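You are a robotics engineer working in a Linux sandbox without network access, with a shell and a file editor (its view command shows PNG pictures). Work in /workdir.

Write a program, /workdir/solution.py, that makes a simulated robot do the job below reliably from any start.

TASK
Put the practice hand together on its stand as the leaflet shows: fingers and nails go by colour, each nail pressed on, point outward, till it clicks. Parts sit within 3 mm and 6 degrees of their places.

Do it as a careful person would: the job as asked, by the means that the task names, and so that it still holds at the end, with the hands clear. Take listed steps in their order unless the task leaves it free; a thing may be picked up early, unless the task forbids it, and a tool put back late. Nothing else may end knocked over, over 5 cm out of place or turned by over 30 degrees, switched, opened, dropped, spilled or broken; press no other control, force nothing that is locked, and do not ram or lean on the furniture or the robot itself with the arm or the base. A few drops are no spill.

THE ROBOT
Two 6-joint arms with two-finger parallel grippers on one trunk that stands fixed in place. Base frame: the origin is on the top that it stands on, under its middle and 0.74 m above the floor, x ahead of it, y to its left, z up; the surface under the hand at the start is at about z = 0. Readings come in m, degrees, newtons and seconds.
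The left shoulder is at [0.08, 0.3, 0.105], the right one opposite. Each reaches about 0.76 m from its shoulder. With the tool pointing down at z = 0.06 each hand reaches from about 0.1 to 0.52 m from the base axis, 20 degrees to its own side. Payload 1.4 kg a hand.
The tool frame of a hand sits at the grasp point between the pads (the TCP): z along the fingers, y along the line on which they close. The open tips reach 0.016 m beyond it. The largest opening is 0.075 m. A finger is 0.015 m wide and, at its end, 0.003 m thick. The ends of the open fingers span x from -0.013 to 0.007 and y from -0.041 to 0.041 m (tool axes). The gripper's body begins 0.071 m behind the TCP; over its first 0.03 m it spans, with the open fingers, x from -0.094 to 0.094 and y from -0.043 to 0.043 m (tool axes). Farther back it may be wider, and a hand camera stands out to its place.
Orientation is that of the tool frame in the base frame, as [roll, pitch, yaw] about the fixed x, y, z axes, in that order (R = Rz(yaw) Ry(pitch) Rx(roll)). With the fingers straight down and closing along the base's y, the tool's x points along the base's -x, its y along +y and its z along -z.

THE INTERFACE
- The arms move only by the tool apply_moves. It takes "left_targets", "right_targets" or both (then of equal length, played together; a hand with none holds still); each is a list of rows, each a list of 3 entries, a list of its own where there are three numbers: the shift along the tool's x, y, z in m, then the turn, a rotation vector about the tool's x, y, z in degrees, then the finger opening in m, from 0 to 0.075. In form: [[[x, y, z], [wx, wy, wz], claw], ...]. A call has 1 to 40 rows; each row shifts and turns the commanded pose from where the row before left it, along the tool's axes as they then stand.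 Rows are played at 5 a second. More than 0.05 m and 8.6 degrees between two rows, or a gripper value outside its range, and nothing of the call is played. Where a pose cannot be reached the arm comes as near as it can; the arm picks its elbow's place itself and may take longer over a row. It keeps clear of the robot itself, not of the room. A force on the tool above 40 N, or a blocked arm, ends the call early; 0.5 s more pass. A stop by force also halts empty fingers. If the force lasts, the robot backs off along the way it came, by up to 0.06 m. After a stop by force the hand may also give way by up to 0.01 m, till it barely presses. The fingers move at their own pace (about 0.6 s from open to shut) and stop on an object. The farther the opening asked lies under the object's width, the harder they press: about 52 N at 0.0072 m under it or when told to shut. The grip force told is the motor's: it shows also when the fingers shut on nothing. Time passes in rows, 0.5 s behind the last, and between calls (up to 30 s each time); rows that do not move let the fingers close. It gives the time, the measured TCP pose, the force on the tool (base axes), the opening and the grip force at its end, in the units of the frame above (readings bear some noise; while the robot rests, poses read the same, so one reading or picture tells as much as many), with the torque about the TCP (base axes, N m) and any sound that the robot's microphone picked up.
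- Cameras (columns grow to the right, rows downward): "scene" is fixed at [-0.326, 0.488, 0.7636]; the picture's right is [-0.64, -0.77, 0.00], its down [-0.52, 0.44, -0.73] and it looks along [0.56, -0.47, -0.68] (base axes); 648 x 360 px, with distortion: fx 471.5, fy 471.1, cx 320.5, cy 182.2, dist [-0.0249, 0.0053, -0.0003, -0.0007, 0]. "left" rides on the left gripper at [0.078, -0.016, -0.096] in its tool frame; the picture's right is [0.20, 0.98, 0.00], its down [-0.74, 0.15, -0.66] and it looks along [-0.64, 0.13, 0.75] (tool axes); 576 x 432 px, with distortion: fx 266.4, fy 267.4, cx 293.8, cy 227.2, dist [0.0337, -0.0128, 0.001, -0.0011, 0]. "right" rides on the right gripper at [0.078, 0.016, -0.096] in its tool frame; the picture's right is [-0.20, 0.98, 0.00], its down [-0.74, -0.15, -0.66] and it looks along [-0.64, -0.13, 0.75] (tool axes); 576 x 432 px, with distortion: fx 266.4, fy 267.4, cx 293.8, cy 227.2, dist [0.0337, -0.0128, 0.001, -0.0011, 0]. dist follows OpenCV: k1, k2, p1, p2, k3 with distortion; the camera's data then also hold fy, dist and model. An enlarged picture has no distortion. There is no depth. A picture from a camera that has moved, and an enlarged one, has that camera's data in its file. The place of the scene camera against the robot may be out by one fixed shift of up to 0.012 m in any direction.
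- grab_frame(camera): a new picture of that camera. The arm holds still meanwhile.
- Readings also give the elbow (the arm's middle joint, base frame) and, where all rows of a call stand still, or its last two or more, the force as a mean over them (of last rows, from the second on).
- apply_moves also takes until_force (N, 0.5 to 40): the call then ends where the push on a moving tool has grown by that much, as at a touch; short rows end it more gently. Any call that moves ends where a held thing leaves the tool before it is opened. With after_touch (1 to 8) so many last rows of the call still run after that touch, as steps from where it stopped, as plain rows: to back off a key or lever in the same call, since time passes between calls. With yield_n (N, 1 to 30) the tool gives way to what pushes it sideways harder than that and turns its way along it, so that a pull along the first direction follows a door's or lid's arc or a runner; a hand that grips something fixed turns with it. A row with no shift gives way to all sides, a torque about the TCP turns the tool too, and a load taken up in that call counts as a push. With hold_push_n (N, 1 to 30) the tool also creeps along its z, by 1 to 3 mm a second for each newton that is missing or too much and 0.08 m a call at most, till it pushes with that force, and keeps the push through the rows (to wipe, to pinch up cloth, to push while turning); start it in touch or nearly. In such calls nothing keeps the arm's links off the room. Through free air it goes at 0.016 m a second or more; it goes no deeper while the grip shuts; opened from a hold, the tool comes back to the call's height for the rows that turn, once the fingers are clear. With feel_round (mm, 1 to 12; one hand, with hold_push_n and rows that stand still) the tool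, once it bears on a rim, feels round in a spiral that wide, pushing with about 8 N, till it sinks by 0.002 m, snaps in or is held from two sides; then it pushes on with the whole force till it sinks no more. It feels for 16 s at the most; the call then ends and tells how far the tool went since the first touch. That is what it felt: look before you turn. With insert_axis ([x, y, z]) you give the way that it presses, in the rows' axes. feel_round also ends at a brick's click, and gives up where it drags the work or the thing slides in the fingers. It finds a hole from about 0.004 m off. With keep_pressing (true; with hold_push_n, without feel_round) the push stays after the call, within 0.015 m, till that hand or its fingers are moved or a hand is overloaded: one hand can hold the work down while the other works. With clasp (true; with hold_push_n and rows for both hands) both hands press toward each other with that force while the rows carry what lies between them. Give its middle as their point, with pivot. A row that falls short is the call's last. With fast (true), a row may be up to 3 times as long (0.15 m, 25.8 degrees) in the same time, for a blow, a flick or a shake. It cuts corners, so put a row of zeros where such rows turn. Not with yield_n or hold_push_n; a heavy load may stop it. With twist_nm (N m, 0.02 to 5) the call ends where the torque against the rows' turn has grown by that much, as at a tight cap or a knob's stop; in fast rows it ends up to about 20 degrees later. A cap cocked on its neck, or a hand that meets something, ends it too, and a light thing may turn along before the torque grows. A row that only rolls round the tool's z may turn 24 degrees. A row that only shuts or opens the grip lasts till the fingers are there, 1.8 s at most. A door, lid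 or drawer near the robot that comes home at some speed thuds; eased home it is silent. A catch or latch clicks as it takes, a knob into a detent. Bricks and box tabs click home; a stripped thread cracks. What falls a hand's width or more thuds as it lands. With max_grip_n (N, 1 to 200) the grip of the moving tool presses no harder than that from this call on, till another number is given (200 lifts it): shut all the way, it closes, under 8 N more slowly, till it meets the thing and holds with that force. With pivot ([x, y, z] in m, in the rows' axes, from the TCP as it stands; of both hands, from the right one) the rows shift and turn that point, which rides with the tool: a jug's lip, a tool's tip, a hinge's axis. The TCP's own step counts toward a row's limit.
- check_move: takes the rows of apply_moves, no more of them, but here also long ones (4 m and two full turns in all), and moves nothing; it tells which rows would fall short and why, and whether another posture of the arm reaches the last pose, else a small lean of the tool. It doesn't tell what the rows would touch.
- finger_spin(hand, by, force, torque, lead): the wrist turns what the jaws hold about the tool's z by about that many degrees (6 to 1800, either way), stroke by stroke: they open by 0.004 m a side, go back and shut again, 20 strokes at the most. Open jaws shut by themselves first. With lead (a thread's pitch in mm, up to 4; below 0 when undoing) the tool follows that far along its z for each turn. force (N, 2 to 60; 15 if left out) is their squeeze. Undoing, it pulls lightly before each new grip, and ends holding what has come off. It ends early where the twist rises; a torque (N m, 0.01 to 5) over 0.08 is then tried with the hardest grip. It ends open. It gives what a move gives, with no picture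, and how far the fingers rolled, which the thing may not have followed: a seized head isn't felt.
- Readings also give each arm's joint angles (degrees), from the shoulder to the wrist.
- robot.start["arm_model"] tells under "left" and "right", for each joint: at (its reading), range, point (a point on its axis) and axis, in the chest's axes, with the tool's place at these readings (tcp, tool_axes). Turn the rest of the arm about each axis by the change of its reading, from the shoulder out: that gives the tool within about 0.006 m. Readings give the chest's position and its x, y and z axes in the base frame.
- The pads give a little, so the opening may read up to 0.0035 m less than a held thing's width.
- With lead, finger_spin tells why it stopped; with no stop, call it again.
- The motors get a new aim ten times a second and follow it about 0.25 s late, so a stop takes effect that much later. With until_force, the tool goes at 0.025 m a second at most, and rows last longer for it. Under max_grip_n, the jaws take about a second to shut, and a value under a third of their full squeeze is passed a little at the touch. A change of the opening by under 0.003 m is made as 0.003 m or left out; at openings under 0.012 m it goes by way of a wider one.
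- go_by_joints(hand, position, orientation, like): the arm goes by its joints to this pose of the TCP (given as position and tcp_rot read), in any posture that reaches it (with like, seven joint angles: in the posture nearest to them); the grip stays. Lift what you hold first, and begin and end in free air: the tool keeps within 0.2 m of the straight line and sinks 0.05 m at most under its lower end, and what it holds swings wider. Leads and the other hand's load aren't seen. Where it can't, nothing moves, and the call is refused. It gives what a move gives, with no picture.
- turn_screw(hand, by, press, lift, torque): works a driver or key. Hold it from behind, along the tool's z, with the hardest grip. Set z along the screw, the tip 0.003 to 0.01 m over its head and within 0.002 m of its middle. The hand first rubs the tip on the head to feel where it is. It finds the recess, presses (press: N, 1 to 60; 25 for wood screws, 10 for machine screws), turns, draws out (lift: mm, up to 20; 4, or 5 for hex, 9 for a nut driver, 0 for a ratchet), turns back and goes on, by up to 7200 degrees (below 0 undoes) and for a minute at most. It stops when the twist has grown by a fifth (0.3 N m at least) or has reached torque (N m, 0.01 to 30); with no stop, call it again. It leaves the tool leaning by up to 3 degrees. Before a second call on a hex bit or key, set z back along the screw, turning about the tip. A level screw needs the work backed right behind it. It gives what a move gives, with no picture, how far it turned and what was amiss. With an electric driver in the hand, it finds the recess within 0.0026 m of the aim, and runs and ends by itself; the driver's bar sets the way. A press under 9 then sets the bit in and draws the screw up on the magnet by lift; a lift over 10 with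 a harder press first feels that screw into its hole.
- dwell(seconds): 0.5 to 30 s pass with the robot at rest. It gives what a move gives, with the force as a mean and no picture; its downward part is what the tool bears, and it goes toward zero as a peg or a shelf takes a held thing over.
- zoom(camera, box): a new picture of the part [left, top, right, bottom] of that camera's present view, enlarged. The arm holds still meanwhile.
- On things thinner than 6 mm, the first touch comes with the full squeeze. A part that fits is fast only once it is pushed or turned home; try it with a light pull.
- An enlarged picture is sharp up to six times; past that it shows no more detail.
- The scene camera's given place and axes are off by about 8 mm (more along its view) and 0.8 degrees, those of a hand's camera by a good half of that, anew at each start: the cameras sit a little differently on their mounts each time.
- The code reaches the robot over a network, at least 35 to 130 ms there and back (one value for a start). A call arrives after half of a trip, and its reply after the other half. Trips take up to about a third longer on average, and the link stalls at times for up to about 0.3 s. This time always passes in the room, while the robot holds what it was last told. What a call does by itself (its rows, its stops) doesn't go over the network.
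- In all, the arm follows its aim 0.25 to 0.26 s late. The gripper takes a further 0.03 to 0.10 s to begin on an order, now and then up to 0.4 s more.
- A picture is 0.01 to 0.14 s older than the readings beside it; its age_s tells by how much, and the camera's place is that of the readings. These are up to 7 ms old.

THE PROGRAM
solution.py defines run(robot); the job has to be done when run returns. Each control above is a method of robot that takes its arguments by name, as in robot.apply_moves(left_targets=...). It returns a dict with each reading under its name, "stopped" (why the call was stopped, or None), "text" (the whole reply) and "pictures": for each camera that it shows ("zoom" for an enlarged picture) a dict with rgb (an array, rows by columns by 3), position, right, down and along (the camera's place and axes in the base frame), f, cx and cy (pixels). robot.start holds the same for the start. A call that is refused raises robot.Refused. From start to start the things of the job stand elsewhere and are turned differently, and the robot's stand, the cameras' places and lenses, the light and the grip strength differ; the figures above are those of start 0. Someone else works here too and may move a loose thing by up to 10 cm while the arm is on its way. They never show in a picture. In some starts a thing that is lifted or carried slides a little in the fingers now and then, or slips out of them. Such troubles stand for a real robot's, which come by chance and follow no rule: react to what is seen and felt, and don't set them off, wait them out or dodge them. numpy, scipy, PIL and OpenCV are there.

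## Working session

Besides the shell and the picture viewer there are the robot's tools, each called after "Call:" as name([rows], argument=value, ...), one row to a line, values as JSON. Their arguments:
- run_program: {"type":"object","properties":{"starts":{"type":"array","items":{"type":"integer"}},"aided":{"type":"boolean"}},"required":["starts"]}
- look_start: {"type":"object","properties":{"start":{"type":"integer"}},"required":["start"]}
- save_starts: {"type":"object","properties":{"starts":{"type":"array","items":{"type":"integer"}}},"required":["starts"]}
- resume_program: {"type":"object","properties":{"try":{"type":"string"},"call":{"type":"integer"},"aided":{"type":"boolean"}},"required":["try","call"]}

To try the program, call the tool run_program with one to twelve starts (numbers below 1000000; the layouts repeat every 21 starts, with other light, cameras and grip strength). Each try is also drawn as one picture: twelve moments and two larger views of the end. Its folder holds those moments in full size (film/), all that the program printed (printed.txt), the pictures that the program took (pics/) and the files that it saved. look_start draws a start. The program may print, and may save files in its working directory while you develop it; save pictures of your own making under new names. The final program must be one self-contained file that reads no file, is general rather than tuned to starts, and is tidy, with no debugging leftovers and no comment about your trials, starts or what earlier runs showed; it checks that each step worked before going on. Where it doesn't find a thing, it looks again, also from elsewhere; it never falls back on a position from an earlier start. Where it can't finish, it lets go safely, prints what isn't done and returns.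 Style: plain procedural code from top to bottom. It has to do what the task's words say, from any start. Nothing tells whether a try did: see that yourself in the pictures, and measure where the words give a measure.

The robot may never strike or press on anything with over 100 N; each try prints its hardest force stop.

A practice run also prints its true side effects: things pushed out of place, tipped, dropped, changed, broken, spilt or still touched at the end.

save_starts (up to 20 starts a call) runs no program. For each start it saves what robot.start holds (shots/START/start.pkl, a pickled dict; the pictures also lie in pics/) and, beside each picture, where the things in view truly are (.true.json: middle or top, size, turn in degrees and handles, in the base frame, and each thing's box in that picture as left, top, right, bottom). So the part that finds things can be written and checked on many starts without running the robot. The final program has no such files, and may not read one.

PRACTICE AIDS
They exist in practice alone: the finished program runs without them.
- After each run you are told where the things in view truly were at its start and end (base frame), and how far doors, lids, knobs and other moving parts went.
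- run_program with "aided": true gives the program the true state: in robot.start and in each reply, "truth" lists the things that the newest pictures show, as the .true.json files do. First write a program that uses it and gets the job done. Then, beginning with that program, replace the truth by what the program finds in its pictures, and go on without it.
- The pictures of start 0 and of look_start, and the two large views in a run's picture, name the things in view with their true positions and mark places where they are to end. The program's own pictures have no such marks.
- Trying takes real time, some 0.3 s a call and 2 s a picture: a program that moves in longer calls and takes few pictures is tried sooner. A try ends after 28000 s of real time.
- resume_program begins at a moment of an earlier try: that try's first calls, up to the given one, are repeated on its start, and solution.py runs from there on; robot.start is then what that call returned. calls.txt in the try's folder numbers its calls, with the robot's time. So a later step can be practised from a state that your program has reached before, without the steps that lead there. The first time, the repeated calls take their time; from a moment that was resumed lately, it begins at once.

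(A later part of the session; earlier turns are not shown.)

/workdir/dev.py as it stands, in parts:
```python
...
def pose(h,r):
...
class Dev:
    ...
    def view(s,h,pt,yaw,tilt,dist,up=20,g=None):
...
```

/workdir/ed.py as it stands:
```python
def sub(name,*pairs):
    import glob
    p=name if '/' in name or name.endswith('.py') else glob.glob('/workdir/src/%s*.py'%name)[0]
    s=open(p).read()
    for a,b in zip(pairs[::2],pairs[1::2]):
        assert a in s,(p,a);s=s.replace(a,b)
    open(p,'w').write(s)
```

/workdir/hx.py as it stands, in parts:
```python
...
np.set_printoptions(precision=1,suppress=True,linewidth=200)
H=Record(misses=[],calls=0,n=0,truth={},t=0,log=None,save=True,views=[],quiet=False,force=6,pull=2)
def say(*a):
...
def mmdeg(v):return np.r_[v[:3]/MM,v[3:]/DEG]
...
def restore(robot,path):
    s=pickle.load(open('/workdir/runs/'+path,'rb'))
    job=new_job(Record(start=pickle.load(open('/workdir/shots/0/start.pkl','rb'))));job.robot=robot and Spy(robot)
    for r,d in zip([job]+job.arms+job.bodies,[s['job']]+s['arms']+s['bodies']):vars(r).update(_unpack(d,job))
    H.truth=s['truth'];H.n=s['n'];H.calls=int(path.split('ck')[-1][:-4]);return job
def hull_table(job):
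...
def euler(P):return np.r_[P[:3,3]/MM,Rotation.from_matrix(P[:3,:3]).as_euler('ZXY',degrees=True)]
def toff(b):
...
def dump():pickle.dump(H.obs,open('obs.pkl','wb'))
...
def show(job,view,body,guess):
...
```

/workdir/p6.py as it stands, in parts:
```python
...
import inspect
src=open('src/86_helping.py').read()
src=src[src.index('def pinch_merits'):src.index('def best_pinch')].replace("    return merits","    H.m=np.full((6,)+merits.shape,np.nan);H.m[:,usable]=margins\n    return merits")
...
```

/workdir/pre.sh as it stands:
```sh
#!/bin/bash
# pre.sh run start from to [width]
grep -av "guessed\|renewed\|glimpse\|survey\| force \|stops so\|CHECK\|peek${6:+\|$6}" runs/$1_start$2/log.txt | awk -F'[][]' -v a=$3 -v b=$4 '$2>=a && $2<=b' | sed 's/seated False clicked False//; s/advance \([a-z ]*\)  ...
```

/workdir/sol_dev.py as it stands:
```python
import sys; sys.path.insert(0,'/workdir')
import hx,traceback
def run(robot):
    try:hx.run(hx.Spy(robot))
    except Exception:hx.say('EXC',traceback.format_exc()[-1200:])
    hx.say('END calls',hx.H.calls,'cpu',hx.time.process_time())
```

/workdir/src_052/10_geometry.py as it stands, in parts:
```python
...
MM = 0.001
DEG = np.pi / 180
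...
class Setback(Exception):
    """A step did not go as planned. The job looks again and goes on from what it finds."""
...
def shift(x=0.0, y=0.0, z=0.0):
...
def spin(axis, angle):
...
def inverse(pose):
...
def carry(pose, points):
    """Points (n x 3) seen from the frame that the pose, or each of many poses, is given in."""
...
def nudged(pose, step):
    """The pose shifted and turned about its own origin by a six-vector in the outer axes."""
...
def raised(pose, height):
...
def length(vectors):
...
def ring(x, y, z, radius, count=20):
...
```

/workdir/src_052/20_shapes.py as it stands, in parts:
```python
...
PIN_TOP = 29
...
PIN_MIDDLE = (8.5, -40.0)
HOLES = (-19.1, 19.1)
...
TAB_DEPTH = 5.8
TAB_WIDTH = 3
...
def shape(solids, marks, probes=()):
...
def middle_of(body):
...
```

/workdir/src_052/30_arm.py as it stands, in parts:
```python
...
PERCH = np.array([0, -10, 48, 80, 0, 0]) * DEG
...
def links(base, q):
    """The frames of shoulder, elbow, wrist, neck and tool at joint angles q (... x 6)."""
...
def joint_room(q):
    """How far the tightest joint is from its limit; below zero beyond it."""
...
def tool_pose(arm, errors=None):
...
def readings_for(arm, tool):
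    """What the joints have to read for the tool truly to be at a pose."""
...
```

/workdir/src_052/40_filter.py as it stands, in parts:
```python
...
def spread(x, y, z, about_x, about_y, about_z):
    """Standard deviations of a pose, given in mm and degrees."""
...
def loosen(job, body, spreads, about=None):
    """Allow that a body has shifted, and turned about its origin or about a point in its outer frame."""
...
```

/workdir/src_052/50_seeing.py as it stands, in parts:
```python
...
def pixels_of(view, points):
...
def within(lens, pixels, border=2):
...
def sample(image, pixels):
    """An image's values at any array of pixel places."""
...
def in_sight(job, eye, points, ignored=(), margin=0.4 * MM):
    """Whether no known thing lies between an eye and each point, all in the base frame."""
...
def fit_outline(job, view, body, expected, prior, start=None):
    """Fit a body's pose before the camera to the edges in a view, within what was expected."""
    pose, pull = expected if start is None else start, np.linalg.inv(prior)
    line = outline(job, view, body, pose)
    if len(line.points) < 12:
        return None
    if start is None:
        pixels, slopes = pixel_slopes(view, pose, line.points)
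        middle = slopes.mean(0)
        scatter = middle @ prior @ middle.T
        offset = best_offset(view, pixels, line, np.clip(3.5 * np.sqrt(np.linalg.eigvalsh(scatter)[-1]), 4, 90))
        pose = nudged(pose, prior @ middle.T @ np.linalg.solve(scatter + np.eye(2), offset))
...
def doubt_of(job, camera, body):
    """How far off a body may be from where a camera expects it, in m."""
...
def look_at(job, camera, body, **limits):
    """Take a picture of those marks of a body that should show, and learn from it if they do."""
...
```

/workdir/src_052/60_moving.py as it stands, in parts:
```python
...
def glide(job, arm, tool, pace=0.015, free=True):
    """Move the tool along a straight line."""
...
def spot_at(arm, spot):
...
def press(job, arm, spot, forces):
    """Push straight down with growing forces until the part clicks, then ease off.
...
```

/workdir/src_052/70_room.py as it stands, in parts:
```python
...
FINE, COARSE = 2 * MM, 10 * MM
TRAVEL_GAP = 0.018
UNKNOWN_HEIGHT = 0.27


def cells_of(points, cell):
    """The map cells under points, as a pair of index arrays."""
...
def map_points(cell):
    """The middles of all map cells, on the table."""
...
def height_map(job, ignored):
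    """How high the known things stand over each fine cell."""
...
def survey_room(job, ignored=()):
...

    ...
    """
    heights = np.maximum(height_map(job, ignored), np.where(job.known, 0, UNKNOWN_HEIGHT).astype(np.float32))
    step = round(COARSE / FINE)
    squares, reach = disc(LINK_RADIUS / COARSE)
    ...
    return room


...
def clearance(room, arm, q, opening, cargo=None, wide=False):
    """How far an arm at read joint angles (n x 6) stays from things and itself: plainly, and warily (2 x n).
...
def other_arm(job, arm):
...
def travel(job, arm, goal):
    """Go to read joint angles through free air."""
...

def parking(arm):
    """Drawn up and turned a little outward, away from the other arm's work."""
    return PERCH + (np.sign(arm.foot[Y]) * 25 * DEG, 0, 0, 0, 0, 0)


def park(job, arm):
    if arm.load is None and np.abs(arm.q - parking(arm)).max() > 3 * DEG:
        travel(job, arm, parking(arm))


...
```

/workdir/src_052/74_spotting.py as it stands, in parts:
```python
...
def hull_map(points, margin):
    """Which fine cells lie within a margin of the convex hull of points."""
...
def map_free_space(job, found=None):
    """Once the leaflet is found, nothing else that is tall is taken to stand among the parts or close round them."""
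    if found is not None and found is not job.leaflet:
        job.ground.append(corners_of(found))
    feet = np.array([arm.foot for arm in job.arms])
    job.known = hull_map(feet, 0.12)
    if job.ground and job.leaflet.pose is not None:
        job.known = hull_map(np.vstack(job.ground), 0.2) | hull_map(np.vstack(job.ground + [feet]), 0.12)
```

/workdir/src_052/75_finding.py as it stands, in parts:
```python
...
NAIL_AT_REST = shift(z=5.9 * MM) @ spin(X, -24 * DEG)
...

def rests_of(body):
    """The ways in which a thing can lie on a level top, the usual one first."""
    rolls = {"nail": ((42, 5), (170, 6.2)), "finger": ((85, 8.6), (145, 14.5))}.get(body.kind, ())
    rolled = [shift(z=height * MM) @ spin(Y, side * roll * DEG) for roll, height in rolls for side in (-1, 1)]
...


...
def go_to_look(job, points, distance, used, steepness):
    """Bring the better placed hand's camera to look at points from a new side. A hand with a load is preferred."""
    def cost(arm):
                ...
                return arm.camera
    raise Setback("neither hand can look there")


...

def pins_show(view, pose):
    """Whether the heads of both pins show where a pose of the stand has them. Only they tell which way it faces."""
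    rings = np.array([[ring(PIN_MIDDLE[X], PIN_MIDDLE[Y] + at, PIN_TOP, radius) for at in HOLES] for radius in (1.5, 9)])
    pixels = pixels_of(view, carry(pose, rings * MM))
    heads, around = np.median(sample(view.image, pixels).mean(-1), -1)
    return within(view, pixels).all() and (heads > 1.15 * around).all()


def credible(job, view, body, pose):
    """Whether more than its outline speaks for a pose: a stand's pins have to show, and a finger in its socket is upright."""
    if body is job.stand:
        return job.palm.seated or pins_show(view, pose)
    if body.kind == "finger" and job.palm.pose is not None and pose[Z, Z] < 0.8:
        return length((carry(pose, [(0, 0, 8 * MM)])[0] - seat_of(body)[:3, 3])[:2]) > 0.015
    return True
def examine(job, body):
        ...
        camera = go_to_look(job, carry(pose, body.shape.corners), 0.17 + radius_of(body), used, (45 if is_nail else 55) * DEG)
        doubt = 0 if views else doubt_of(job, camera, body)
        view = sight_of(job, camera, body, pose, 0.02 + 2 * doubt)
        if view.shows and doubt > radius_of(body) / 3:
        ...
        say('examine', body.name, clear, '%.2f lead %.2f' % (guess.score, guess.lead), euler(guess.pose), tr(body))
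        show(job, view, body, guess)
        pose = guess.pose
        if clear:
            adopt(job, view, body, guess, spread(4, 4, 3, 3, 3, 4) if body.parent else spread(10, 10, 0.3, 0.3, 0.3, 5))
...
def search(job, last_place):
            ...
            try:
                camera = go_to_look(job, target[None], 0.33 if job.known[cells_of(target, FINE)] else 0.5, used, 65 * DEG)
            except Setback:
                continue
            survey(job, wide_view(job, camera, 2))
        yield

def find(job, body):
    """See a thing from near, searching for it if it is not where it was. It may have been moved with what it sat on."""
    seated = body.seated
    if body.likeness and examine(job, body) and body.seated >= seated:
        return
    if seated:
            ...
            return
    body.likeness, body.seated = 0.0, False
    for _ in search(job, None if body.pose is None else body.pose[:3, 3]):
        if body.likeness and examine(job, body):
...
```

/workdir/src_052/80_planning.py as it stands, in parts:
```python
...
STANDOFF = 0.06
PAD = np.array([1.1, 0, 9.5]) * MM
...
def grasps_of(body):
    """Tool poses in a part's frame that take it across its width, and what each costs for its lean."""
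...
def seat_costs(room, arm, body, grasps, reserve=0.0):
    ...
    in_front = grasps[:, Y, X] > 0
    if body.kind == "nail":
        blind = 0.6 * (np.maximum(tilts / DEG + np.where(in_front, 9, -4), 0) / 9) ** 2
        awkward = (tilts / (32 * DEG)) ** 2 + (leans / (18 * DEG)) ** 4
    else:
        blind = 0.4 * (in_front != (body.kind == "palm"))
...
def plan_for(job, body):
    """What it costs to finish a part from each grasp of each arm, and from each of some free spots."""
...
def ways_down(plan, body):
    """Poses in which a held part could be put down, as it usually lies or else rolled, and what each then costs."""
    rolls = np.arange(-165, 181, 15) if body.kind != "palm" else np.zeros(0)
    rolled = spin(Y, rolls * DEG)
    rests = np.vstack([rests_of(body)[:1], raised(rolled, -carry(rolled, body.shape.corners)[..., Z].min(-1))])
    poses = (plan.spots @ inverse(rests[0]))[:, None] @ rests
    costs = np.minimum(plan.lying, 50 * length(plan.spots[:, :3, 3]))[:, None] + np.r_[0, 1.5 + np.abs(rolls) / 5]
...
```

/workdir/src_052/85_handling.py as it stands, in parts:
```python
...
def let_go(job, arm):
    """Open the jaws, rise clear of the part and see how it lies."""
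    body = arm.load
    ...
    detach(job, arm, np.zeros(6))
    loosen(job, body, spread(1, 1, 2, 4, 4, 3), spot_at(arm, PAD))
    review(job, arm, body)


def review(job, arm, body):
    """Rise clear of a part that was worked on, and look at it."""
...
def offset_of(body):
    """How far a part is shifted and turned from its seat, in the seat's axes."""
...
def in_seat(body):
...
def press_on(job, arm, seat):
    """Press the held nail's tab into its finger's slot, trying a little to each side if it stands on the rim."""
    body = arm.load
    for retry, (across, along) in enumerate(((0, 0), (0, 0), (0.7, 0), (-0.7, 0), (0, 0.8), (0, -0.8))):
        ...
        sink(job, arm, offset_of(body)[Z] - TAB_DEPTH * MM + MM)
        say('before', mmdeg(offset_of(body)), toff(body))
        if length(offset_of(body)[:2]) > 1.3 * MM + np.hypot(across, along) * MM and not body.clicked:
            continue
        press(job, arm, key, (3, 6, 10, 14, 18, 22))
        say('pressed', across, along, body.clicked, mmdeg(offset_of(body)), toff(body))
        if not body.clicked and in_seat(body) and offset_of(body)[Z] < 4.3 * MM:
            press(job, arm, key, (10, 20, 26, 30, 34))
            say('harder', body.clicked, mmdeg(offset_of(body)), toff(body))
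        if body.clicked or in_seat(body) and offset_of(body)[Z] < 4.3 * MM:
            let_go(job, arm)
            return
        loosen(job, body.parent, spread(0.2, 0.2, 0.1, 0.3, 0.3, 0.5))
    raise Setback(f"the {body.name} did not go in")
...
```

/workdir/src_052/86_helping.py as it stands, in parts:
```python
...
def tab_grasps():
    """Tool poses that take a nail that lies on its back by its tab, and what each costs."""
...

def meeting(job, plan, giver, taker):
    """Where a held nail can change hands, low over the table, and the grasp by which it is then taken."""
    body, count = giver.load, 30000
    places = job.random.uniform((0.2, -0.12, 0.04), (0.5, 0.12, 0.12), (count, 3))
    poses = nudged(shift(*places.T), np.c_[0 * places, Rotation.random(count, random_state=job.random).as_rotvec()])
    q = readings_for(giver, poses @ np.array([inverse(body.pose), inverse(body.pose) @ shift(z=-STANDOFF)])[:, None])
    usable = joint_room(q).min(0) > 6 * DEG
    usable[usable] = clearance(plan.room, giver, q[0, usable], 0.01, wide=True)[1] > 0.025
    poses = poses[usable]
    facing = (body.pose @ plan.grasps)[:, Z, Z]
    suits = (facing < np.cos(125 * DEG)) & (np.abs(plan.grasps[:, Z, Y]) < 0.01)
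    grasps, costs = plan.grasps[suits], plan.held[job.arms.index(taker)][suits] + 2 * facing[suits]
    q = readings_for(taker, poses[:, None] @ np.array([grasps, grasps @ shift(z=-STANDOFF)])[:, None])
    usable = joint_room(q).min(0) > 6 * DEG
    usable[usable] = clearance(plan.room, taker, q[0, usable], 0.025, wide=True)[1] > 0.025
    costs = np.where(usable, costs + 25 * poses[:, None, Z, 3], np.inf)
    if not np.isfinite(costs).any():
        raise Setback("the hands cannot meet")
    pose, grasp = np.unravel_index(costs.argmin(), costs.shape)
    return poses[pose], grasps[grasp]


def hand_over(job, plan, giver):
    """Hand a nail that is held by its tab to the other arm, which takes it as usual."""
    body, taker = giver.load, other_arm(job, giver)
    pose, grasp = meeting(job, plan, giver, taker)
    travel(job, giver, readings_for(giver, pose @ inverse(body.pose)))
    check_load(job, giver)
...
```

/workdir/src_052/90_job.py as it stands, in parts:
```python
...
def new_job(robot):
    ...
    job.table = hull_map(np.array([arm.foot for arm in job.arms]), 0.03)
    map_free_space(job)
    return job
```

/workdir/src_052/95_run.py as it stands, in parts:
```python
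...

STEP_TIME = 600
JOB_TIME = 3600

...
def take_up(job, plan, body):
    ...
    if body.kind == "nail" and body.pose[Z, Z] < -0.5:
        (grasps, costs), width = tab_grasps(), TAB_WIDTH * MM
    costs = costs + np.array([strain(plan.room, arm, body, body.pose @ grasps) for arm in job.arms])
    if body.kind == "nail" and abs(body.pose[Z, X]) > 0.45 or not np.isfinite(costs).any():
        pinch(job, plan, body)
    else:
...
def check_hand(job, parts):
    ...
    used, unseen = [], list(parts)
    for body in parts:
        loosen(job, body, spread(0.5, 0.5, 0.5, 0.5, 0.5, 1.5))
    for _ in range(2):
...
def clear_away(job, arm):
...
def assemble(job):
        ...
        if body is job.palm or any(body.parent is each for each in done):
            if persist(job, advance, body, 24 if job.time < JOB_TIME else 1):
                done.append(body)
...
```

```bash
cd /workdir && python3 - <<'E'
from ed import sub
# nails: enter gently
sub('85','''    """Press the held nail's tab into its finger's slot, trying a little to each side if it stands on the rim."""
''','''    """Set the held nail's tab into its finger's slot, trying a little to each side if it stands on the rim.

    It is pushed no harder than it takes to go in, since the jaws may hold it askew and it stays as it clicks.
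    """
''','''        say('before', mmdeg(offset_of(body)), toff(body))
        if length(offset_of(body)[:2]) > 1.3 * MM + np.hypot(across, along) * MM and not body.clicked:
            continue
        press(job, arm, key, (3, 6, 10, 14, 18, 22))
        say('pressed', across, along, body.clicked, mmdeg(offset_of(body)), toff(body))
        if not body.clicked and in_seat(body) and offset_of(body)[Z] < 4.3 * MM:
            press(job, arm, key, (10, 20, 26, 30, 34))
            say('harder', body.clicked, mmdeg(offset_of(body)), toff(body))
        if body.clicked or in_seat(body) and offset_of(body)[Z] < 4.3 * MM:
            let_go(job, arm)
''','''        say('before', mmdeg(offset_of(body)), toff(body))
        rim = max(offset_of(body)[Z], 4.5 * MM)
        on_target = length(offset_of(body)[:2]) < 1.3 * MM + np.hypot(across, along) * MM
        for force in (7, 10, 12.5, 15, 18, 22) if on_target else ():
            if body.clicked or offset_of(body)[Z] < rim - 2.5 * MM:
                break
            press(job, arm, key, (force / 2, force))
            say('step', force, body.clicked, mmdeg(offset_of(body)), toff(body))
        say('pressed', across, along, body.clicked, mmdeg(offset_of(body)), toff(body))
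        if body.clicked or offset_of(body)[Z] < rim - 1.3 * MM:
            let_go(job, arm)
''')
# backing out from under a part
sub('85','''    loosen(job, body, spread(1, 1, 2, 4, 4, 3), spot_at(arm, PAD))
    review(job, arm, body)
''','''    loosen(job, body, spread(1, 1, 2, 4, 4, 3), spot_at(arm, PAD))
    if abs(tool_pose(arm)[Z, Y]) > 0.55:
        glide(job, arm, tool_pose(arm) @ shift(z=-0.022), 0.004, free=False)
    review(job, arm, body)
''','''    """Open the jaws, rise clear of the part and see how it lies."""''','''    """Open the jaws, draw the lower one out if it lies under the part, rise and see how the part lies."""''')
# wall
sub('70','UNKNOWN_HEIGHT = 0.27\n','UNKNOWN_HEIGHT = 0.27\nWALL_HEIGHT = 0.8\n',
'''    heights = np.maximum(height_map(job, ignored), np.where(job.known, 0, UNKNOWN_HEIGHT).astype(np.float32))
''','''    unseen = np.select([job.walled, job.known], [WALL_HEIGHT, 0], UNKNOWN_HEIGHT).astype(np.float32)
    heights = np.maximum(height_map(job, ignored), unseen)
''','''def parking(arm):
    """Drawn up and turned a little outward, away from the other arm's work."""
    return PERCH + (np.sign(arm.foot[Y]) * 25 * DEG, 0, 0, 0, 0, 0)


def park(job, arm):
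    if arm.load is None and np.abs(arm.q - parking(arm)).max() > 3 * DEG:
        travel(job, arm, parking(arm))
''','''def parking(job, arm):
    """Drawn up, and turned a little outward from the other arm's work unless a wall may stand there."""
    outward = PERCH + (np.sign(arm.foot[Y]) * 25 * DEG, 0, 0, 0, 0, 0)
    free = job.leaflet.pose is not None and (inverse(job.leaflet.pose) @ links(arm.base, outward)[-1])[Y, 3] < -0.05
    return outward if free else PERCH


def park(job, arm):
    if arm.load is None and np.abs(arm.q - parking(job, arm)).max() > 3 * DEG:
        travel(job, arm, parking(job, arm))
''')
sub('95','parking(arm)','parking(job, arm)')
sub('74','''    """Once the leaflet is found, nothing else that is tall is taken to stand among the parts or close round them."""
''','''    """Once the leaflet is found, nothing else that is tall is taken to stand among the parts or close round them.

    Behind the leaflet there may be a wall.
    """
''','''    job.known = hull_map(feet, 0.12)
''','''    job.known, job.walled = hull_map(feet, 0.12), False
''','''hull_map(np.vstack(job.ground + [feet]), 0.12)
''','''hull_map(np.vstack(job.ground + [feet]), 0.12)
        hands = [links(arm.base, PERCH)[-1][:3, 3] for arm in job.arms]
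        in_use = np.vstack(job.ground + hands + [feet, carry(job.leaflet.pose, [(-0.12, 0, 0), (0.12, 0, 0)])])
        job.walled = (carry(inverse(job.leaflet.pose), map_points(FINE))[..., Y] > 0) & ~hull_map(in_use, 0.115)
''')
# looking
sub('75','''    """Bring the better placed hand's camera to look at points from a new side. A hand with a load is preferred."""''',
'''    """Bring a hand's camera to look at points from a new side; None if neither can. A hand with a load is preferred."""''',
'''    raise Setback("neither hand can look there")
''','''    return None
''','''        doubt = 0 if views else doubt_of(job, camera, body)
''','''        if camera is None:
            return False
        doubt = 0 if views else doubt_of(job, camera, body)
''','''            try:
                camera = go_to_look(job, target[None], 0.33 if job.known[cells_of(target, FINE)] else 0.5, used, 65 * DEG)
            except Setback:
                continue
''','''            camera = go_to_look(job, target[None], 0.33 if job.known[cells_of(target, FINE)] else 0.5, used, 65 * DEG)
            if camera is None:
                continue
''','''    body.likeness, body.seated = 0.0, False
    for _ in search''','''    for arm in job.arms if body.kind == "finger" else ():
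        clear_away(job, arm)
    body.likeness, body.seated = 0.0, False
    for _ in search''',
'''    """See a thing from near, searching for it if it is not where it was. It may have been moved with what it sat on."""''',
'''    """See a thing from near, searching for it if it is not where it was.

    It may have been moved with what it sat on, and a finger may have come along with the nail in a hand.
    """''',
'''def pins_show(view, pose):
    """Whether the heads of both pins show where a pose of the stand has them. Only they tell which way it faces."""
    rings = np.array([[ring(PIN_MIDDLE[X], PIN_MIDDLE[Y] + at, PIN_TOP, radius) for at in HOLES] for radius in (1.5, 9)])
    pixels = pixels_of(view, carry(pose, rings * MM))
    heads, around = np.median(sample(view.image, pixels).mean(-1), -1)
    return within(view, pixels).all() and (heads > 1.15 * around).all()
''','''def brightness_at(view, points):
    return np.median(sample(view.image, pixels_of(view, points)).mean(-1), -1)


def pins_show(view, pose):
    """Whether the heads of both pins show where a pose of the stand has them. Only they tell which way it faces."""
    rings = np.array([[ring(PIN_MIDDLE[X], PIN_MIDDLE[Y] + at, PIN_TOP, radius) for at in HOLES] for radius in (1.5, 9)])
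    heads, around = brightness_at(view, carry(pose, rings * MM))
    return within(view, pixels_of(view, carry(pose, rings * MM))).all() and (heads > 1.15 * around).all()


def slot_shows(job, view, body, pose):
    """Whether a finger's slot is darker than the bed round it where a pose has them, unless something hides it."""
    slot = body.shape.marks[-1]
    middle = slot.corners.mean(0)
    inside, bed = carry(pose, middle + (slot.corners - middle) * np.array([[(0.3, 0.6, 1)], [(2.4, 0.6, 1)]]))
    if slot.sort != "dark" or not in_sight(job, view.pose[:3, 3], inside, [body]).all():
        return True
    H.ratio = brightness_at(view, inside) / brightness_at(view, bed)
    return brightness_at(view, inside) < 0.75 * brightness_at(view, bed)
''','''    """Whether more than its outline speaks for a pose: a stand's pins have to show, and a finger in its socket is upright."""
    if body is job.stand:
        return job.palm.seated or pins_show(view, pose)
    if body.kind == "finger" and job.palm.pose is not None and pose[Z, Z] < 0.8:
''','''    """Whether more than its outline speaks for a pose: pins and slots have to show, and a seated finger is upright."""
    if body is job.stand:
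        return job.palm.seated or pins_show(view, pose)
    if body.kind == "finger" and pose[Z, Z] > 0.8:
        return slot_shows(job, view, body, pose)
    if body.kind == "finger" and job.palm.pose is not None:
''','''        show(job, view, body, guess)
''','''        show(job, view, body, guess)
        say('slot', credible(job, view, body, guess.pose), '%.2f' % H.ratio, len(told), len(guesses)) if body.kind == 'finger' else None
''','''"finger": ((85, 8.6), (145, 14.5))}''','''"finger": ((90, 8.6), (131, 11.5), (180, 15.35))}''')
sub('95','''        for body in parts:
            if look_at(job, camera, body):''','''        for body in parts if camera else ():
            if look_at(job, camera, body):''',
'''        (grasps, costs), width = tab_grasps(), TAB_WIDTH * MM
''','''        (grasps, costs), width = tab_grasps(), TAB_WIDTH * MM
    elif body.kind == "finger" and body.pose[Z, Z] < 0.7:
        grasps, costs = rolling_grasps(body)
''','STEP_TIME = 600\nJOB_TIME = 3600','STEP_TIME = 1200\nJOB_TIME = 6000','24 if job.time','40 if job.time')
sub('86','''def meeting(''','''def rolling_grasps(body):
    """Tool poses that take a finger from above that lies on its side or back, and what each costs.

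    Without a tilt the tool can be leant farthest, to put the finger down more upright.
    """
    axis, grasps = shift(z=middle_of(body)[Z]), grasps_of(body)
    tools = axis @ spin(Y, np.arctan2(body.pose[Z, X], body.pose[Z, Z])) @ inverse(axis) @ grasps.tools
    return tools, 4 * grasps.costs + 8 * np.abs(grasps.tools[:, Z, X] + 0.1)


def meeting(''')
sub('80','np.arange(-165, 181, 15)','np.arange(-174, 181, 6)')
sub('hx.py',"H=Record(misses=[],","H=Record(ratio=0,misses=[],","    H.truth=s['truth'];H.n=s['n'];","    map_free_space(job)\n    H.truth=s['truth'];H.n=s['n'];")
sub('sol_dev.py',"    hx.say('END calls'","    hx.dump();hx.say('END calls'")
E
cat > q12.py <<'E'
from hx import *
import builtins
P=builtins.print
job=restore(None,'052_start490/ck442.pkl')
b=job.fingers[2]
for roll in np.arange(0,181,5):
    R=spin(Y,roll*DEG);c=carry(R,b.shape.corners);P(roll,'origin h %.1f'%(-c[:,2].min()*1000),'axis h %.2f'%((carry(R,[(0,0,.0072)])[0,2]-c[:,2].min())*1000),end=' | ')
P()
b.pose=shift(.3,0,.0086)@spin(Z,.5)@spin(Y,np.pi/2)
t,c=rolling_grasps(b);k=c.argmin();P((b.pose@t[k]).round(3),c[k]);P(euler(grasps_of(b).tools[k]))
E
python3 q12.py; grep -av "^\[[0-9]*\] fit" runs/052_start475/log.txt | grep -a "SETBACK\|CHECK\|DONE\|FAIL" | cut -c1-90 | uniq -c -f1 | head -70
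```

```text
0 origin h -0.0 axis h 7.20 | 5 origin h 0.6 axis h 7.73 | 10 origin h 1.1 axis h 8.21 | 15 origin h 1.7 axis h 8.62 | 20 origin h 2.2 axis h 8.97 | 25 origin h 2.7 axis h 9.25 | 30 origin h 3.2 axis h 9.46 | 35 origin h 3.7 axis h 9.60 | 40 origin h 4.1 axis h 9.66 | 45 origin h 4.6 axis h 9.65 | 50 origin h 5.1 axis h 9.70 | 55 origin h 5.6 axis h 9.69 | 60 origin h 6.0 axis h 9.61 | 65 origin h 6.4 axis h 9.46 | 70 origin h 6.8 axis h 9.23 | 75 origin h 7.2 axis h 9.03 | 80 origin h 7.7 axis h 8.91 | 85 origin h 8.1 axis h 8.71 | 90 origin h 8.7 axis h 8.65 | 95 origin h 9.3 axis h 8.66 | 100 origin h 10.1 axis h 8.81 | 105 origin h 10.8 axis h 8.95 | 110 origin h 11.5 axis h 9.03 | 115 origin h 12.2 axis h 9.13 | 120 origin h 12.9 axis h 9.29 | 125 origin h 13.5 axis h 9.37 | 130 origin h 14.0 axis h 9.39 | 135 origin h 14.4 axis h 9.33 | 140 origin h 14.8 axis h 9.32 | 145 origin h 15.2 axis h 9.32 | 150 origin h 15.5 axis h 9.24 | 155 origin h 15.6 axis h 9.10 | 160 origin h 15.7 axis h 8.96 | 165 origin h 15.8 axis h 8.86 | 170 origin h 15.8 axis h 8.75 | 175 origin h 16.0 axis h 8.81 | 180 origin h 16.0 axis h 8.80 | 
[[-0.5  0.9  0.1  0.3]
 [ 0.9  0.5 -0.1  0. ]
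 [-0.2  0.  -1.   0. ]
 [ 0.   0.   0.   1. ]] 0.4514757203218478
[ -0.   44.8  18.9 -90.    0.  171. ]
      1 [103] CHECKPOINT 60
      1 [134] SETBACK the palm has shifted in the jaws
      1 [135] SETBACK the palm slipped out of the jaws
      1 [140] DONE palm TRUE off [ 0.2  0.4  0.  -1. ] tilt 0
      1 [140] CHECKPOINT 85
      4 [163] SETBACK something is in the way of the right hand
      1 [284] DONE red finger TRUE off [-0.3  0.2 -0.5 -0.2] tilt 0
      1 [284] CHECKPOINT 188
      1 [364] DONE yellow finger TRUE off [ 0.1 -1.  -0.5 -0.2] tilt 0
      1 [364] CHECKPOINT 269
      1 [446] DONE green finger TRUE off [-0.1 -0.2 -0.5 -0.5] tilt 0
      1 [446] CHECKPOINT 331
      1 [480] DONE blue finger TRUE off [-0.7 -0.6 -0.5 -0.2] tilt 0
      1 [480] CHECKPOINT 362
      1 [555] DONE purple finger TRUE off [-1.1 -0.2 -0.5 -1. ] tilt 0
      1 [555] CHECKPOINT 419
      1 [619] DONE red nail TRUE off [-0.   0.3  0.8 -1. ] tilt 1
      1 [619] CHECKPOINT 471
      1 [653] SETBACK the jaws missed the yellow nail
     16 [729] SETBACK the hands cannot meet
      1 [1043] FAILED yellow nail TRUE off [-276.6   85.4    8.8    4.2] tilt 170
      1 [1066] CHECKPOINT 724
      1 [1213] DONE green nail TRUE off [ 0.7 -1.   1.8  1. ] tilt 3
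      1 [1213] CHECKPOINT 825
      1 [1267] DONE blue nail TRUE off [-0.5 -0.3  0.8 -0. ] tilt 2
      1 [1267] CHECKPOINT 868
      1 [1360] DONE purple nail TRUE off [-0.2  0.1  0.8 -1. ] tilt 1
      1 [1360] CHECKPOINT 942
      1 [1368] DONE palm TRUE off [ 0.2  0.4  0.  -1. ] tilt 0
      1 [1368] CHECKPOINT 956
      1 [1368] DONE red finger TRUE off [-0.3  0.2 -0.5 -0.2] tilt 0
      1 [1368] CHECKPOINT 956
      1 [1368] DONE yellow finger TRUE off [ 0.1 -1.  -0.5 -0.2] tilt 0
      1 [1368] CHECKPOINT 956
      1 [1368] DONE green finger TRUE off [-0.7  0.6 -0.5 -0.5] tilt 0
      1 [1368] CHECKPOINT 956
      1 [1368] DONE blue finger TRUE off [-1.4 -0.6 -0.5 -1.2] tilt 0
      1 [1368] CHECKPOINT 956
      1 [1368] DONE purple finger TRUE off [-0.6 -0.2 -0.5 -0. ] tilt 0
      1 [1368] CHECKPOINT 956
      1 [1368] DONE red nail TRUE off [-0.   0.3  0.8 -1. ] tilt 0
      1 [1368] CHECKPOINT 956
      6 [1398] SETBACK the hands cannot meet
      1 [1510] SETBACK the jaws missed the yellow nail
      9 [1628] SETBACK the hands cannot meet
      1 [1804] FAILED yellow nail TRUE off [-221.8  235.6  -15.2   -0.5] tilt 170
      1 [1810] CHECKPOINT 1206
      1 [1810] DONE green nail TRUE off [ 0.7 -1.   1.8  1. ] tilt 2
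      1 [1810] CHECKPOINT 1206
      1 [1810] DONE blue nail TRUE off [-0.5 -0.3  0.8 -0. ] tilt 1
      1 [1810] CHECKPOINT 1206
      1 [1810] DONE purple nail TRUE off [-0.2  0.1  0.8 -1. ] tilt 1
      1 [1810] CHECKPOINT 1206
      1 [1819] DONE palm TRUE off [ 0.2  0.4  0.  -1. ] tilt 0
      1 [1819] CHECKPOINT 1220
      1 [1819] DONE red finger TRUE off [-0.3  0.2 -0.5 -0.2] tilt 0
      1 [1819] CHECKPOINT 1220
      1 [1819] DONE yellow finger TRUE off [ 0.1 -1.  -0.5 -0.2] tilt 0
      1 [1819] CHECKPOINT 1220
      1 [1819] DONE green finger TRUE off [-0.7  0.6 -0.5 -0.5] tilt 0
      1 [1819] CHECKPOINT 1220
      1 [1819] DONE blue finger TRUE off [-1.4 -0.6 -0.5 -1.2] tilt 0
      1 [1819] CHECKPOINT 1220
      1 [1819] DONE purple finger TRUE off [-0.6 -0.2 -0.5 -0. ] tilt 0
      1 [1819] CHECKPOINT 1220
      1 [1819] DONE red nail TRUE off [-0.   0.3  0.8 -1. ] tilt 0
      1 [1819] CHECKPOINT 1220
     18 [1858] SETBACK the hands cannot meet
      1 [2197] FAILED yellow nail TRUE off [-244.9  125.3   40.8    0.6] tilt 178
      1 [2225] CHECKPOINT 1450
```

```bash
cd /workdir && python3 - <<'E'
from ed import sub
sub('75','''    rolls = {"nail": ((42, 5), (170, 6.2)), "finger": ((90, 8.6), (131, 11.5), (180, 15.35))}.get(body.kind, ())
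    rolled = [shift(z=height * MM) @ spin(Y, side * roll * DEG) for roll, height in rolls for side in (-1, 1)]
    return [NAIL_AT_REST, shift(z=TAB_DEPTH * MM)] + rolled if body.kind == "nail" else [np.eye(4)] + rolled
''','''    if body.kind == "nail":
        return [NAIL_AT_REST, *rolled(body, (0, -42, 42, -170, 170))]
    return [np.eye(4), *rolled(body, (-90, 90, -131, 131, 180) if body.kind == "finger" else ())]
''','''def rests_of(body):''','''def rolled(body, rolls):
    """Poses in which a part touches a level top while it is rolled about its length by some degrees."""
    poses = spin(Y, np.array(rolls) * DEG)
    return raised(poses, -carry(poses, body.shape.corners)[..., Z].min(-1))


def rests_of(body):''','[:12]]','[:14]]')
sub('80','''    rolled = spin(Y, rolls * DEG)
    rests = np.vstack([rests_of(body)[:1], raised(rolled, -carry(rolled, body.shape.corners)[..., Z].min(-1))])
''','''    rests = np.vstack([rests_of(body)[:1], rolled(body, rolls)])
''')
E
./pre.sh 052 475 619 800 150 "fit"; ./pre.sh 052 475 140 230 150 "zzz"
```

```text
[619] review red nail [-1.3 -0.8 0.8 0.7 -1.2 -1.2] TRUE off [-0. 0.3 0.8 -1.] tilt 1
[619] advance red nail [-0.5 -0.2 0.2 0.5 -1. -1.2] seated True clicked True T [426. -256. 22.] yaw -167 tilt 1
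[619] DONE red nail TRUE off [-0. 0.3 0.8 -1.] tilt 1
[634] examine yellow nail True 2.51 lead 0.40 [612.4 -528.8 4. -162.5 -23.3 0.9] T [616. -529. 6.] yaw -162 tilt 24
[634] adv T [616. -529. 6.] yaw -162 tilt 24
[634] pick right [4.1 -9.5 13. 90. 16. 126.] cost 5.0
[653] shut 4.0 T [617. -528. 12.] yaw -150 tilt 82
[653] SETBACK the jaws missed the yellow nail
[663] examine yellow nail True 2.19 lead 2.19 [627.7 -523.8 6.9 -169.1 2.1 169.4] T [632. -524. 6.] yaw 13 tilt 170
[663] adv T [632. -524. 6.] yaw 13 tilt 170
[663] pinch right merit 0.6 opening 36 [-10.4 0.6 -5.5 176.4 -1.3 -51.1] [[-3.7 0. 1.3]]
[683] down [0.9 -0.1 2.4 0.7 0.4 0.1] T [632. -524. 6.] yaw 13 tilt 170
[685] shut 27.0 T [632. -525. 6.] yaw 13 tilt 170
[686] lifted T [622. -527. 22.] yaw 13 tilt 170 27.0
[686] deliver [-10.3 0.3 -8.5 178.4 -1.1 -52.] seat inf rest 21.6 [423. -435. 0. 90.]
[712] examine yellow nail True 2.52 lead 0.38 [421.8 -418.1 5.9 75.8 2.2 168.8] T [425. -419. 6.] yaw -102 tilt 170
[712] adv T [425. -419. 6.] yaw -102 tilt 170
[712] pick right [0. -4.6 -16.5 90. 0. -0.] cost 0.0
[728] shut 2.2 T [425. -418. 6.] yaw -102 tilt 171
[729] SETBACK the hands cannot meet
[731] adv T [424. -418. 58.] yaw -102 tilt 170
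[731] SETBACK the hands cannot meet
[734] adv T [424. -418. 90.] yaw -102 tilt 170
[734] SETBACK the hands cannot meet
[734] adv T [424. -418. 90.] yaw -102 tilt 170
[734] deliver [-0.2 -3.5 -16.5 90.4 0.5 -3.5] seat inf rest 27.3 [433. -405. 0. 120.]
[759] examine yellow nail True 2.47 lead 0.54 [438.3 -395.1 5.7 52.3 -0.3 -167.3] T [441. -396. 6.] yaw -128 tilt 170
[759] adv T [441. -396. 6.] yaw -128 tilt 170
[759] pick right [0. -4.6 -16.5 90. 0. -0.] cost 0.1
[772] shut 2.2 T [440. -396. 6.] yaw -128 tilt 171
[774] SETBACK the hands cannot meet
[776] adv T [451. -398. 60.] yaw -129 tilt 172
[776] SETBACK the hands cannot meet
[778] adv T [460. -400. 91.] yaw -129 tilt 169
[778] SETBACK the hands cannot meet
[778] adv T [460. -400. 91.] yaw -129 tilt 169
[778] deliver [0.2 -5.4 -17.2 90.4 -0.2 1.7] seat inf rest 27.1 [447. -515. 0. -120.]
[140] examine palm True 0.66 lead 0.66 [385.3 -170.6 12.2 131.7 0.2 0.7] T [394. -174. 23.] yaw 132 tilt 0
[140] advance palm [0. -0.2 0. 0. 0. -0.8] seated True clicked False T [394. -174. 23.] yaw 132 tilt 0
[140] DONE palm TRUE off [0.2 0.4 0. -1.] tilt 0
[146] examine red finger True 0.77 lead 0.51 [693.9 -522.9 1. 128.8 1.3 -0.7] T [679. -539. 8.] yaw 129 tilt 0
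[146] adv T [679. -539. 8.] yaw 129 tilt 0
[146] pick right [6.5 33.6 20.6 90. 24. -153.] cost 3.1
[157] fit 38 red finger m0.99 n83 s1.8
[159] fit 39 red finger m0.99 n95 s1.2
[163] SETBACK something is in the way of the right hand
[165] adv T [679. -539. 8.] yaw 129 tilt 0
[165] pick right [6.5 33.6 20.6 90. 24. -153.] cost 4.0
[167] fit 40 red finger m1.00 n81 s1.2
[169] fit 41 red finger m1.00 n96 s1.0
[173] SETBACK something is in the way of the right hand
[175] adv T [679. -539. 8.] yaw 129 tilt 0
[175] pick right [9. 31.6 21.4 -90. -32. 153.] cost 4.4
[184] fit 42 red finger m0.99 n91 s1.2
[186] fit 43 red finger m0.98 n81 s0.8
[191] SETBACK something is in the way of the right hand
[193] adv T [679. -539. 8.] yaw 129 tilt 0
[193] pick right [6.5 33.6 20.6 90. 24. -153.] cost 5.0
[202] fit 44 red finger m0.99 n95 s0.9
[204] fit 45 red finger m0.97 n93 s1.1
[208] SETBACK something is in the way of the right hand
[210] adv T [679. -539. 8.] yaw 129 tilt 0
[210] pick right [9. 31.6 21.4 -90. -32. 153.] cost 5.4
[219] fit 46 red finger m0.99 n91 s0.6
[220] fit 47 red finger m0.99 n83 s0.7
[227] shut 14.8 T [682. -541. 9.] yaw 128 tilt 4
[228] fit 48 red finger m0.90 n66 s1.4
[228] deliver [9.6 30.2 24.3 -89.9 -30.8 151.6] seat 2.6 rest 1.6 [539. -459. 0. 0.]
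```

```bash
cd /workdir && cat > q13.py <<'E'
from hx import *
import builtins,time,glob,re
P=builtins.print
def test(ck):
    job=restore(None,ck);b=job.nails[1];job.part=b
    if b.pose is None:b.pose=shift(.3,0,.006)
    plan=plan_for(job,b);out=[]
    for giver in job.arms:
        for g in (tab_grasps()[0][10],tab_grasps()[0][31]):
            b.pose=inverse(g);b.hand=giver;giver.load=b;t=time.time()
            try:pose,grasp=meeting(job,plan,giver,other_arm(job,giver));out.append('%s %.0fs'%((pose[:3,3]*1000).round(),time.time()-t))
            except Setback as e:out.append('NO')
            giver.load=None
    P(ck,np.isfinite(plan.held).mean(1).round(2),out)
for ck in sys.argv[1:]:test(ck)
E
ls runs/052_start{479,492,504,510}/ck*.pkl | awk -F/ '{print $2"/"$3}' | tr '\n' ' '; python3 q13.py 052_start475/ck471.pkl
```

```text
052_start479/ck172.pkl 052_start479/ck216.pkl 052_start479/ck258.pkl 052_start479/ck304.pkl 052_start479/ck366.pkl 052_start479/ck398.pkl 052_start479/ck455.pkl 052_start479/ck58.pkl 052_start479/ck583.pkl 052_start479/ck631.pkl 052_start479/ck707.pkl 052_start479/ck779.pkl 052_start479/ck793.pkl 052_start492/ck111.pkl 052_start492/ck194.pkl 052_start492/ck245.pkl 052_start492/ck282.pkl 052_start492/ck354.pkl 052_start492/ck398.pkl 052_start492/ck443.pkl 052_start492/ck493.pkl 052_start492/ck587.pkl 052_start492/ck692.pkl 052_start492/ck767.pkl 052_start492/ck815.pkl 052_start492/ck829.pkl 052_start492/ck851.pkl 052_start492/ck867.pkl 052_start492/ck881.pkl 052_start504/ck1015.pkl 052_start504/ck1029.pkl 052_start504/ck145.pkl 052_start504/ck179.pkl 052_start504/ck285.pkl 052_start504/ck372.pkl 052_start504/ck470.pkl 052_start504/ck508.pkl 052_start504/ck588.pkl 052_start504/ck660.pkl 052_start504/ck760.pkl 052_start504/ck83.pkl 052_start504/ck921.pkl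 052_start510/ck179.pkl 052_start510/ck212.pkl 052_start510/ck251.pkl 052_start510/ck315.pkl 052_start510/ck354.pkl 052_start510/ck423.pkl 052_start510/ck471.pkl 052_start510/ck536.pkl 052_start510/ck61.pkl 052_start510/ck641.pkl 052_start510/ck692.pkl 052_start510/ck765.pkl 052_start510/ck779.pkl 052_start475/ck471.pkl [0.7 0.9] ['NO', 'NO', 'NO', 'NO']
```

```bash
cd /workdir && cat > q14.py <<'E'
from hx import *
import builtins,time,glob,re
P=builtins.print
def meet(job, plan, giver, taker):
    body, count = giver.load, 60000
    places = job.random.uniform((0.1, -0.3, 0.04), (0.6, 0.3, 0.4), (count, 3))
    poses = nudged(shift(*places.T), np.c_[0 * places, Rotation.random(count, random_state=job.random).as_rotvec()])
    q = readings_for(giver, poses @ np.array([inverse(body.pose), inverse(body.pose) @ shift(z=-STANDOFF)])[:, None])
    usable = joint_room(q).min(0) > 6 * DEG;n0=usable.sum()
    usable[usable] = clearance(plan.room, giver, q[0, usable], 0.01, wide=True)[1] > 0.025
    poses = poses[usable]
    facing = (body.pose @ plan.grasps)[:, Z, Z]
    suits = (facing < np.cos(125 * DEG)) & (np.abs(plan.grasps[:, Z, Y]) < 0.01)
    grasps, costs = plan.grasps[suits], plan.held[job.arms.index(taker)][suits] + 2 * facing[suits]
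    q = readings_for(taker, poses[:, None] @ np.array([grasps, grasps @ shift(z=-STANDOFF)])[:, None])
    usable = joint_room(q).min(0) > 6 * DEG;u0=usable.any(1)
    usable[usable] = clearance(plan.room, taker, q[0, usable], 0.025, wide=True)[1] > 0.025
    u=(usable&np.isfinite(costs)).any(1)
    P(giver.side,n0,len(poses),suits.sum(),np.isfinite(costs).sum(),u0.sum(),u.sum())
    if u.any():P(np.percentile(poses[u,:3,3]*1000,[0,5,50,95,100],axis=0).T.round().tolist())
for ck in sys.argv[1:]:
    job=restore(None,ck);b=job.nails[1];job.part=b
    if b.pose is None:b.pose=shift(.3,0,.006)
    plan=plan_for(job,b);P(ck)
    for giver in job.arms:
        b.pose=inverse(tab_grasps()[0][10]);b.hand=giver;giver.load=b
        meet(job,plan,giver,other_arm(job,giver));giver.load=None
E
time python3 q14.py 052_start475/ck471.pkl 052_start479/ck398.pkl 052_start492/ck398.pkl 052_start504/ck508.pkl 052_start510/ck423.pkl
```

```text
052_start475/ck471.pkl
left 2485 980 26 25 24 23
[[344.0, 355.0, 422.0, 489.0, 534.0], [-284.0, -270.0, -134.0, -21.0, 5.0], [204.0, 238.0, 324.0, 383.0, 389.0]]
right 2529 1218 26 18 110 8
[[284.0, 310.0, 409.0, 516.0, 522.0], [-278.0, -214.0, -65.0, 8.0, 23.0], [195.0, 220.0, 337.0, 362.0, 362.0]]
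052_start479/ck398.pkl
left 2395 1163 26 25 28 28
[[334.0, 372.0, 440.0, 523.0, 570.0], [-297.0, -266.0, -123.0, 72.0, 89.0], [128.0, 167.0, 298.0, 380.0, 399.0]]
right 2567 1525 26 18 113 14
[[215.0, 276.0, 414.0, 523.0, 532.0], [-181.0, -179.0, -45.0, 77.0, 113.0], [107.0, 134.0, 338.0, 395.0, 399.0]]
052_start492/ck398.pkl
left 2458 1465 26 18 120 12
[[262.0, 296.0, 396.0, 567.0, 581.0], [-54.0, -52.0, 82.0, 139.0, 141.0], [109.0, 118.0, 315.0, 392.0, 397.0]]
right 2410 1151 26 19 33 24
[[292.0, 322.0, 418.0, 552.0, 569.0], [-69.0, -55.0, 104.0, 242.0, 247.0], [138.0, 175.0, 293.0, 369.0, 397.0]]
052_start504/ck508.pkl
left 2626 1912 26 18 97 35
[[326.0, 346.0, 452.0, 556.0, 595.0], [-209.0, -154.0, -44.0, 119.0, 211.0], [96.0, 156.0, 302.0, 375.0, 389.0]]
right 2523 1682 26 18 77 44
[[340.0, 384.0, 467.0, 528.0, 566.0], [-109.0, -81.0, 68.0, 258.0, 295.0], [128.0, 145.0, 272.0, 375.0, 395.0]]
052_start510/ck423.pkl
left 2554 1885 26 18 123 60
[[302.0, 378.0, 507.0, 579.0, 594.0], [-207.0, -116.0, -3.0, 141.0, 169.0], [115.0, 133.0, 271.0, 375.0, 393.0]]
right 2435 1751 26 22 87 60
[[362.0, 395.0, 501.0, 584.0, 598.0], [-166.0, -96.0, 42.0, 161.0, 218.0], [138.0, 145.0, 275.0, 389.0, 397.0]]
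real	0m9.612s
user	0m9.261s
sys	0m0.520s
```

```bash
cd /workdir && python3 - <<'E'
import re
p='src/86_helping.py';s=open(p).read()
a=s.index('def meeting(');b=s.index('def hand_over(')
s=s[:a]+'''def meeting(job, plan, giver, taker):
    """Where a held nail can change hands, as low over the table as may be, and the grasp by which it is then taken."""
    def free(arm, tools, opening):
        q = readings_for(arm, np.array([tools, tools @ shift(z=-STANDOFF)]))
        usable = joint_room(q).min(0) > 6 * DEG
        usable[usable] = clearance(plan.room, arm, q[0, usable], opening, wide=True)[1] > 0.025
        return usable

    body, count, kept = giver.load, 60000, np.zeros((0, 4, 4))
    facing = (body.pose @ plan.grasps)[:, Z, Z]
    suits = (facing < np.cos(125 * DEG)) & (np.abs(plan.grasps[:, Z, Y]) < 0.01)
    grasps, costs = plan.grasps[suits], plan.held[job.arms.index(taker)][suits] + 2 * facing[suits]
    for _ in range(5):
        places = job.random.uniform((0.2, -0.3, 0.06), (0.6, 0.3, 0.36), (count, 3))
        fresh = nudged(shift(*places.T), np.c_[0 * places, Rotation.random(count, random_state=job.random).as_rotvec()])
        varied = nudged(np.repeat(kept, 100, 0), job.random.normal(0, spread(20, 20, 20, 7, 7, 7), (100 * len(kept), 6)))
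        poses = np.vstack([kept, varied, fresh])
        poses = poses[free(giver, poses @ inverse(body.pose), 0.01)]
        totals = np.where(free(taker, poses[:, None] @ grasps, 0.025), costs + 25 * poses[:, None, Z, 3], np.inf)
        kept = poses[np.argsort(totals.min(1))[:20]]
    if not np.isfinite(totals).any():
        raise Setback("the hands cannot meet")
    pose, grasp = np.unravel_index(totals.argmin(), totals.shape)
    return poses[pose], grasps[grasp]


'''+s[b:]
open(p,'w').write(s)
E
python3 q13.py 052_start475/ck471.pkl 052_start479/ck398.pkl 052_start492/ck398.pkl 052_start504/ck508.pkl 052_start510/ck423.pkl
```

```text
052_start475/ck471.pkl [0.7 0.9] ['[ 437. -349.   91.] 2s', '[ 388. -312.  128.] 2s', '[260. -53. 165.] 2s', '[ 387. -345.  116.] 3s']
052_start479/ck398.pkl [0.7 0.9] ['[ 492. -279.  101.] 3s', '[ 448. -236.  124.] 3s', '[ 326. -111.   89.] 3s', '[ 340. -177.   84.] 3s']
052_start492/ck398.pkl [0.7 0.7] ['[394. 182.  82.] 3s', '[473. 291. 103.] 3s', '[495. 307.  86.] 3s', '[401. 169. 147.] 3s']
052_start504/ck508.pkl [0.7 0.7] ['[420. 159.  96.] 3s', '[480.  45.  97.] 3s', '[ 322. -132.   74.] 3s', '[450.   5. 108.] 3s']
052_start510/ck423.pkl [0.8 0.7] ['[606.  68.  86.] 3s', '[607.  53.  92.] 3s', '[504.   9. 105.] 3s', '[556.  59.  98.] 3s']
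```

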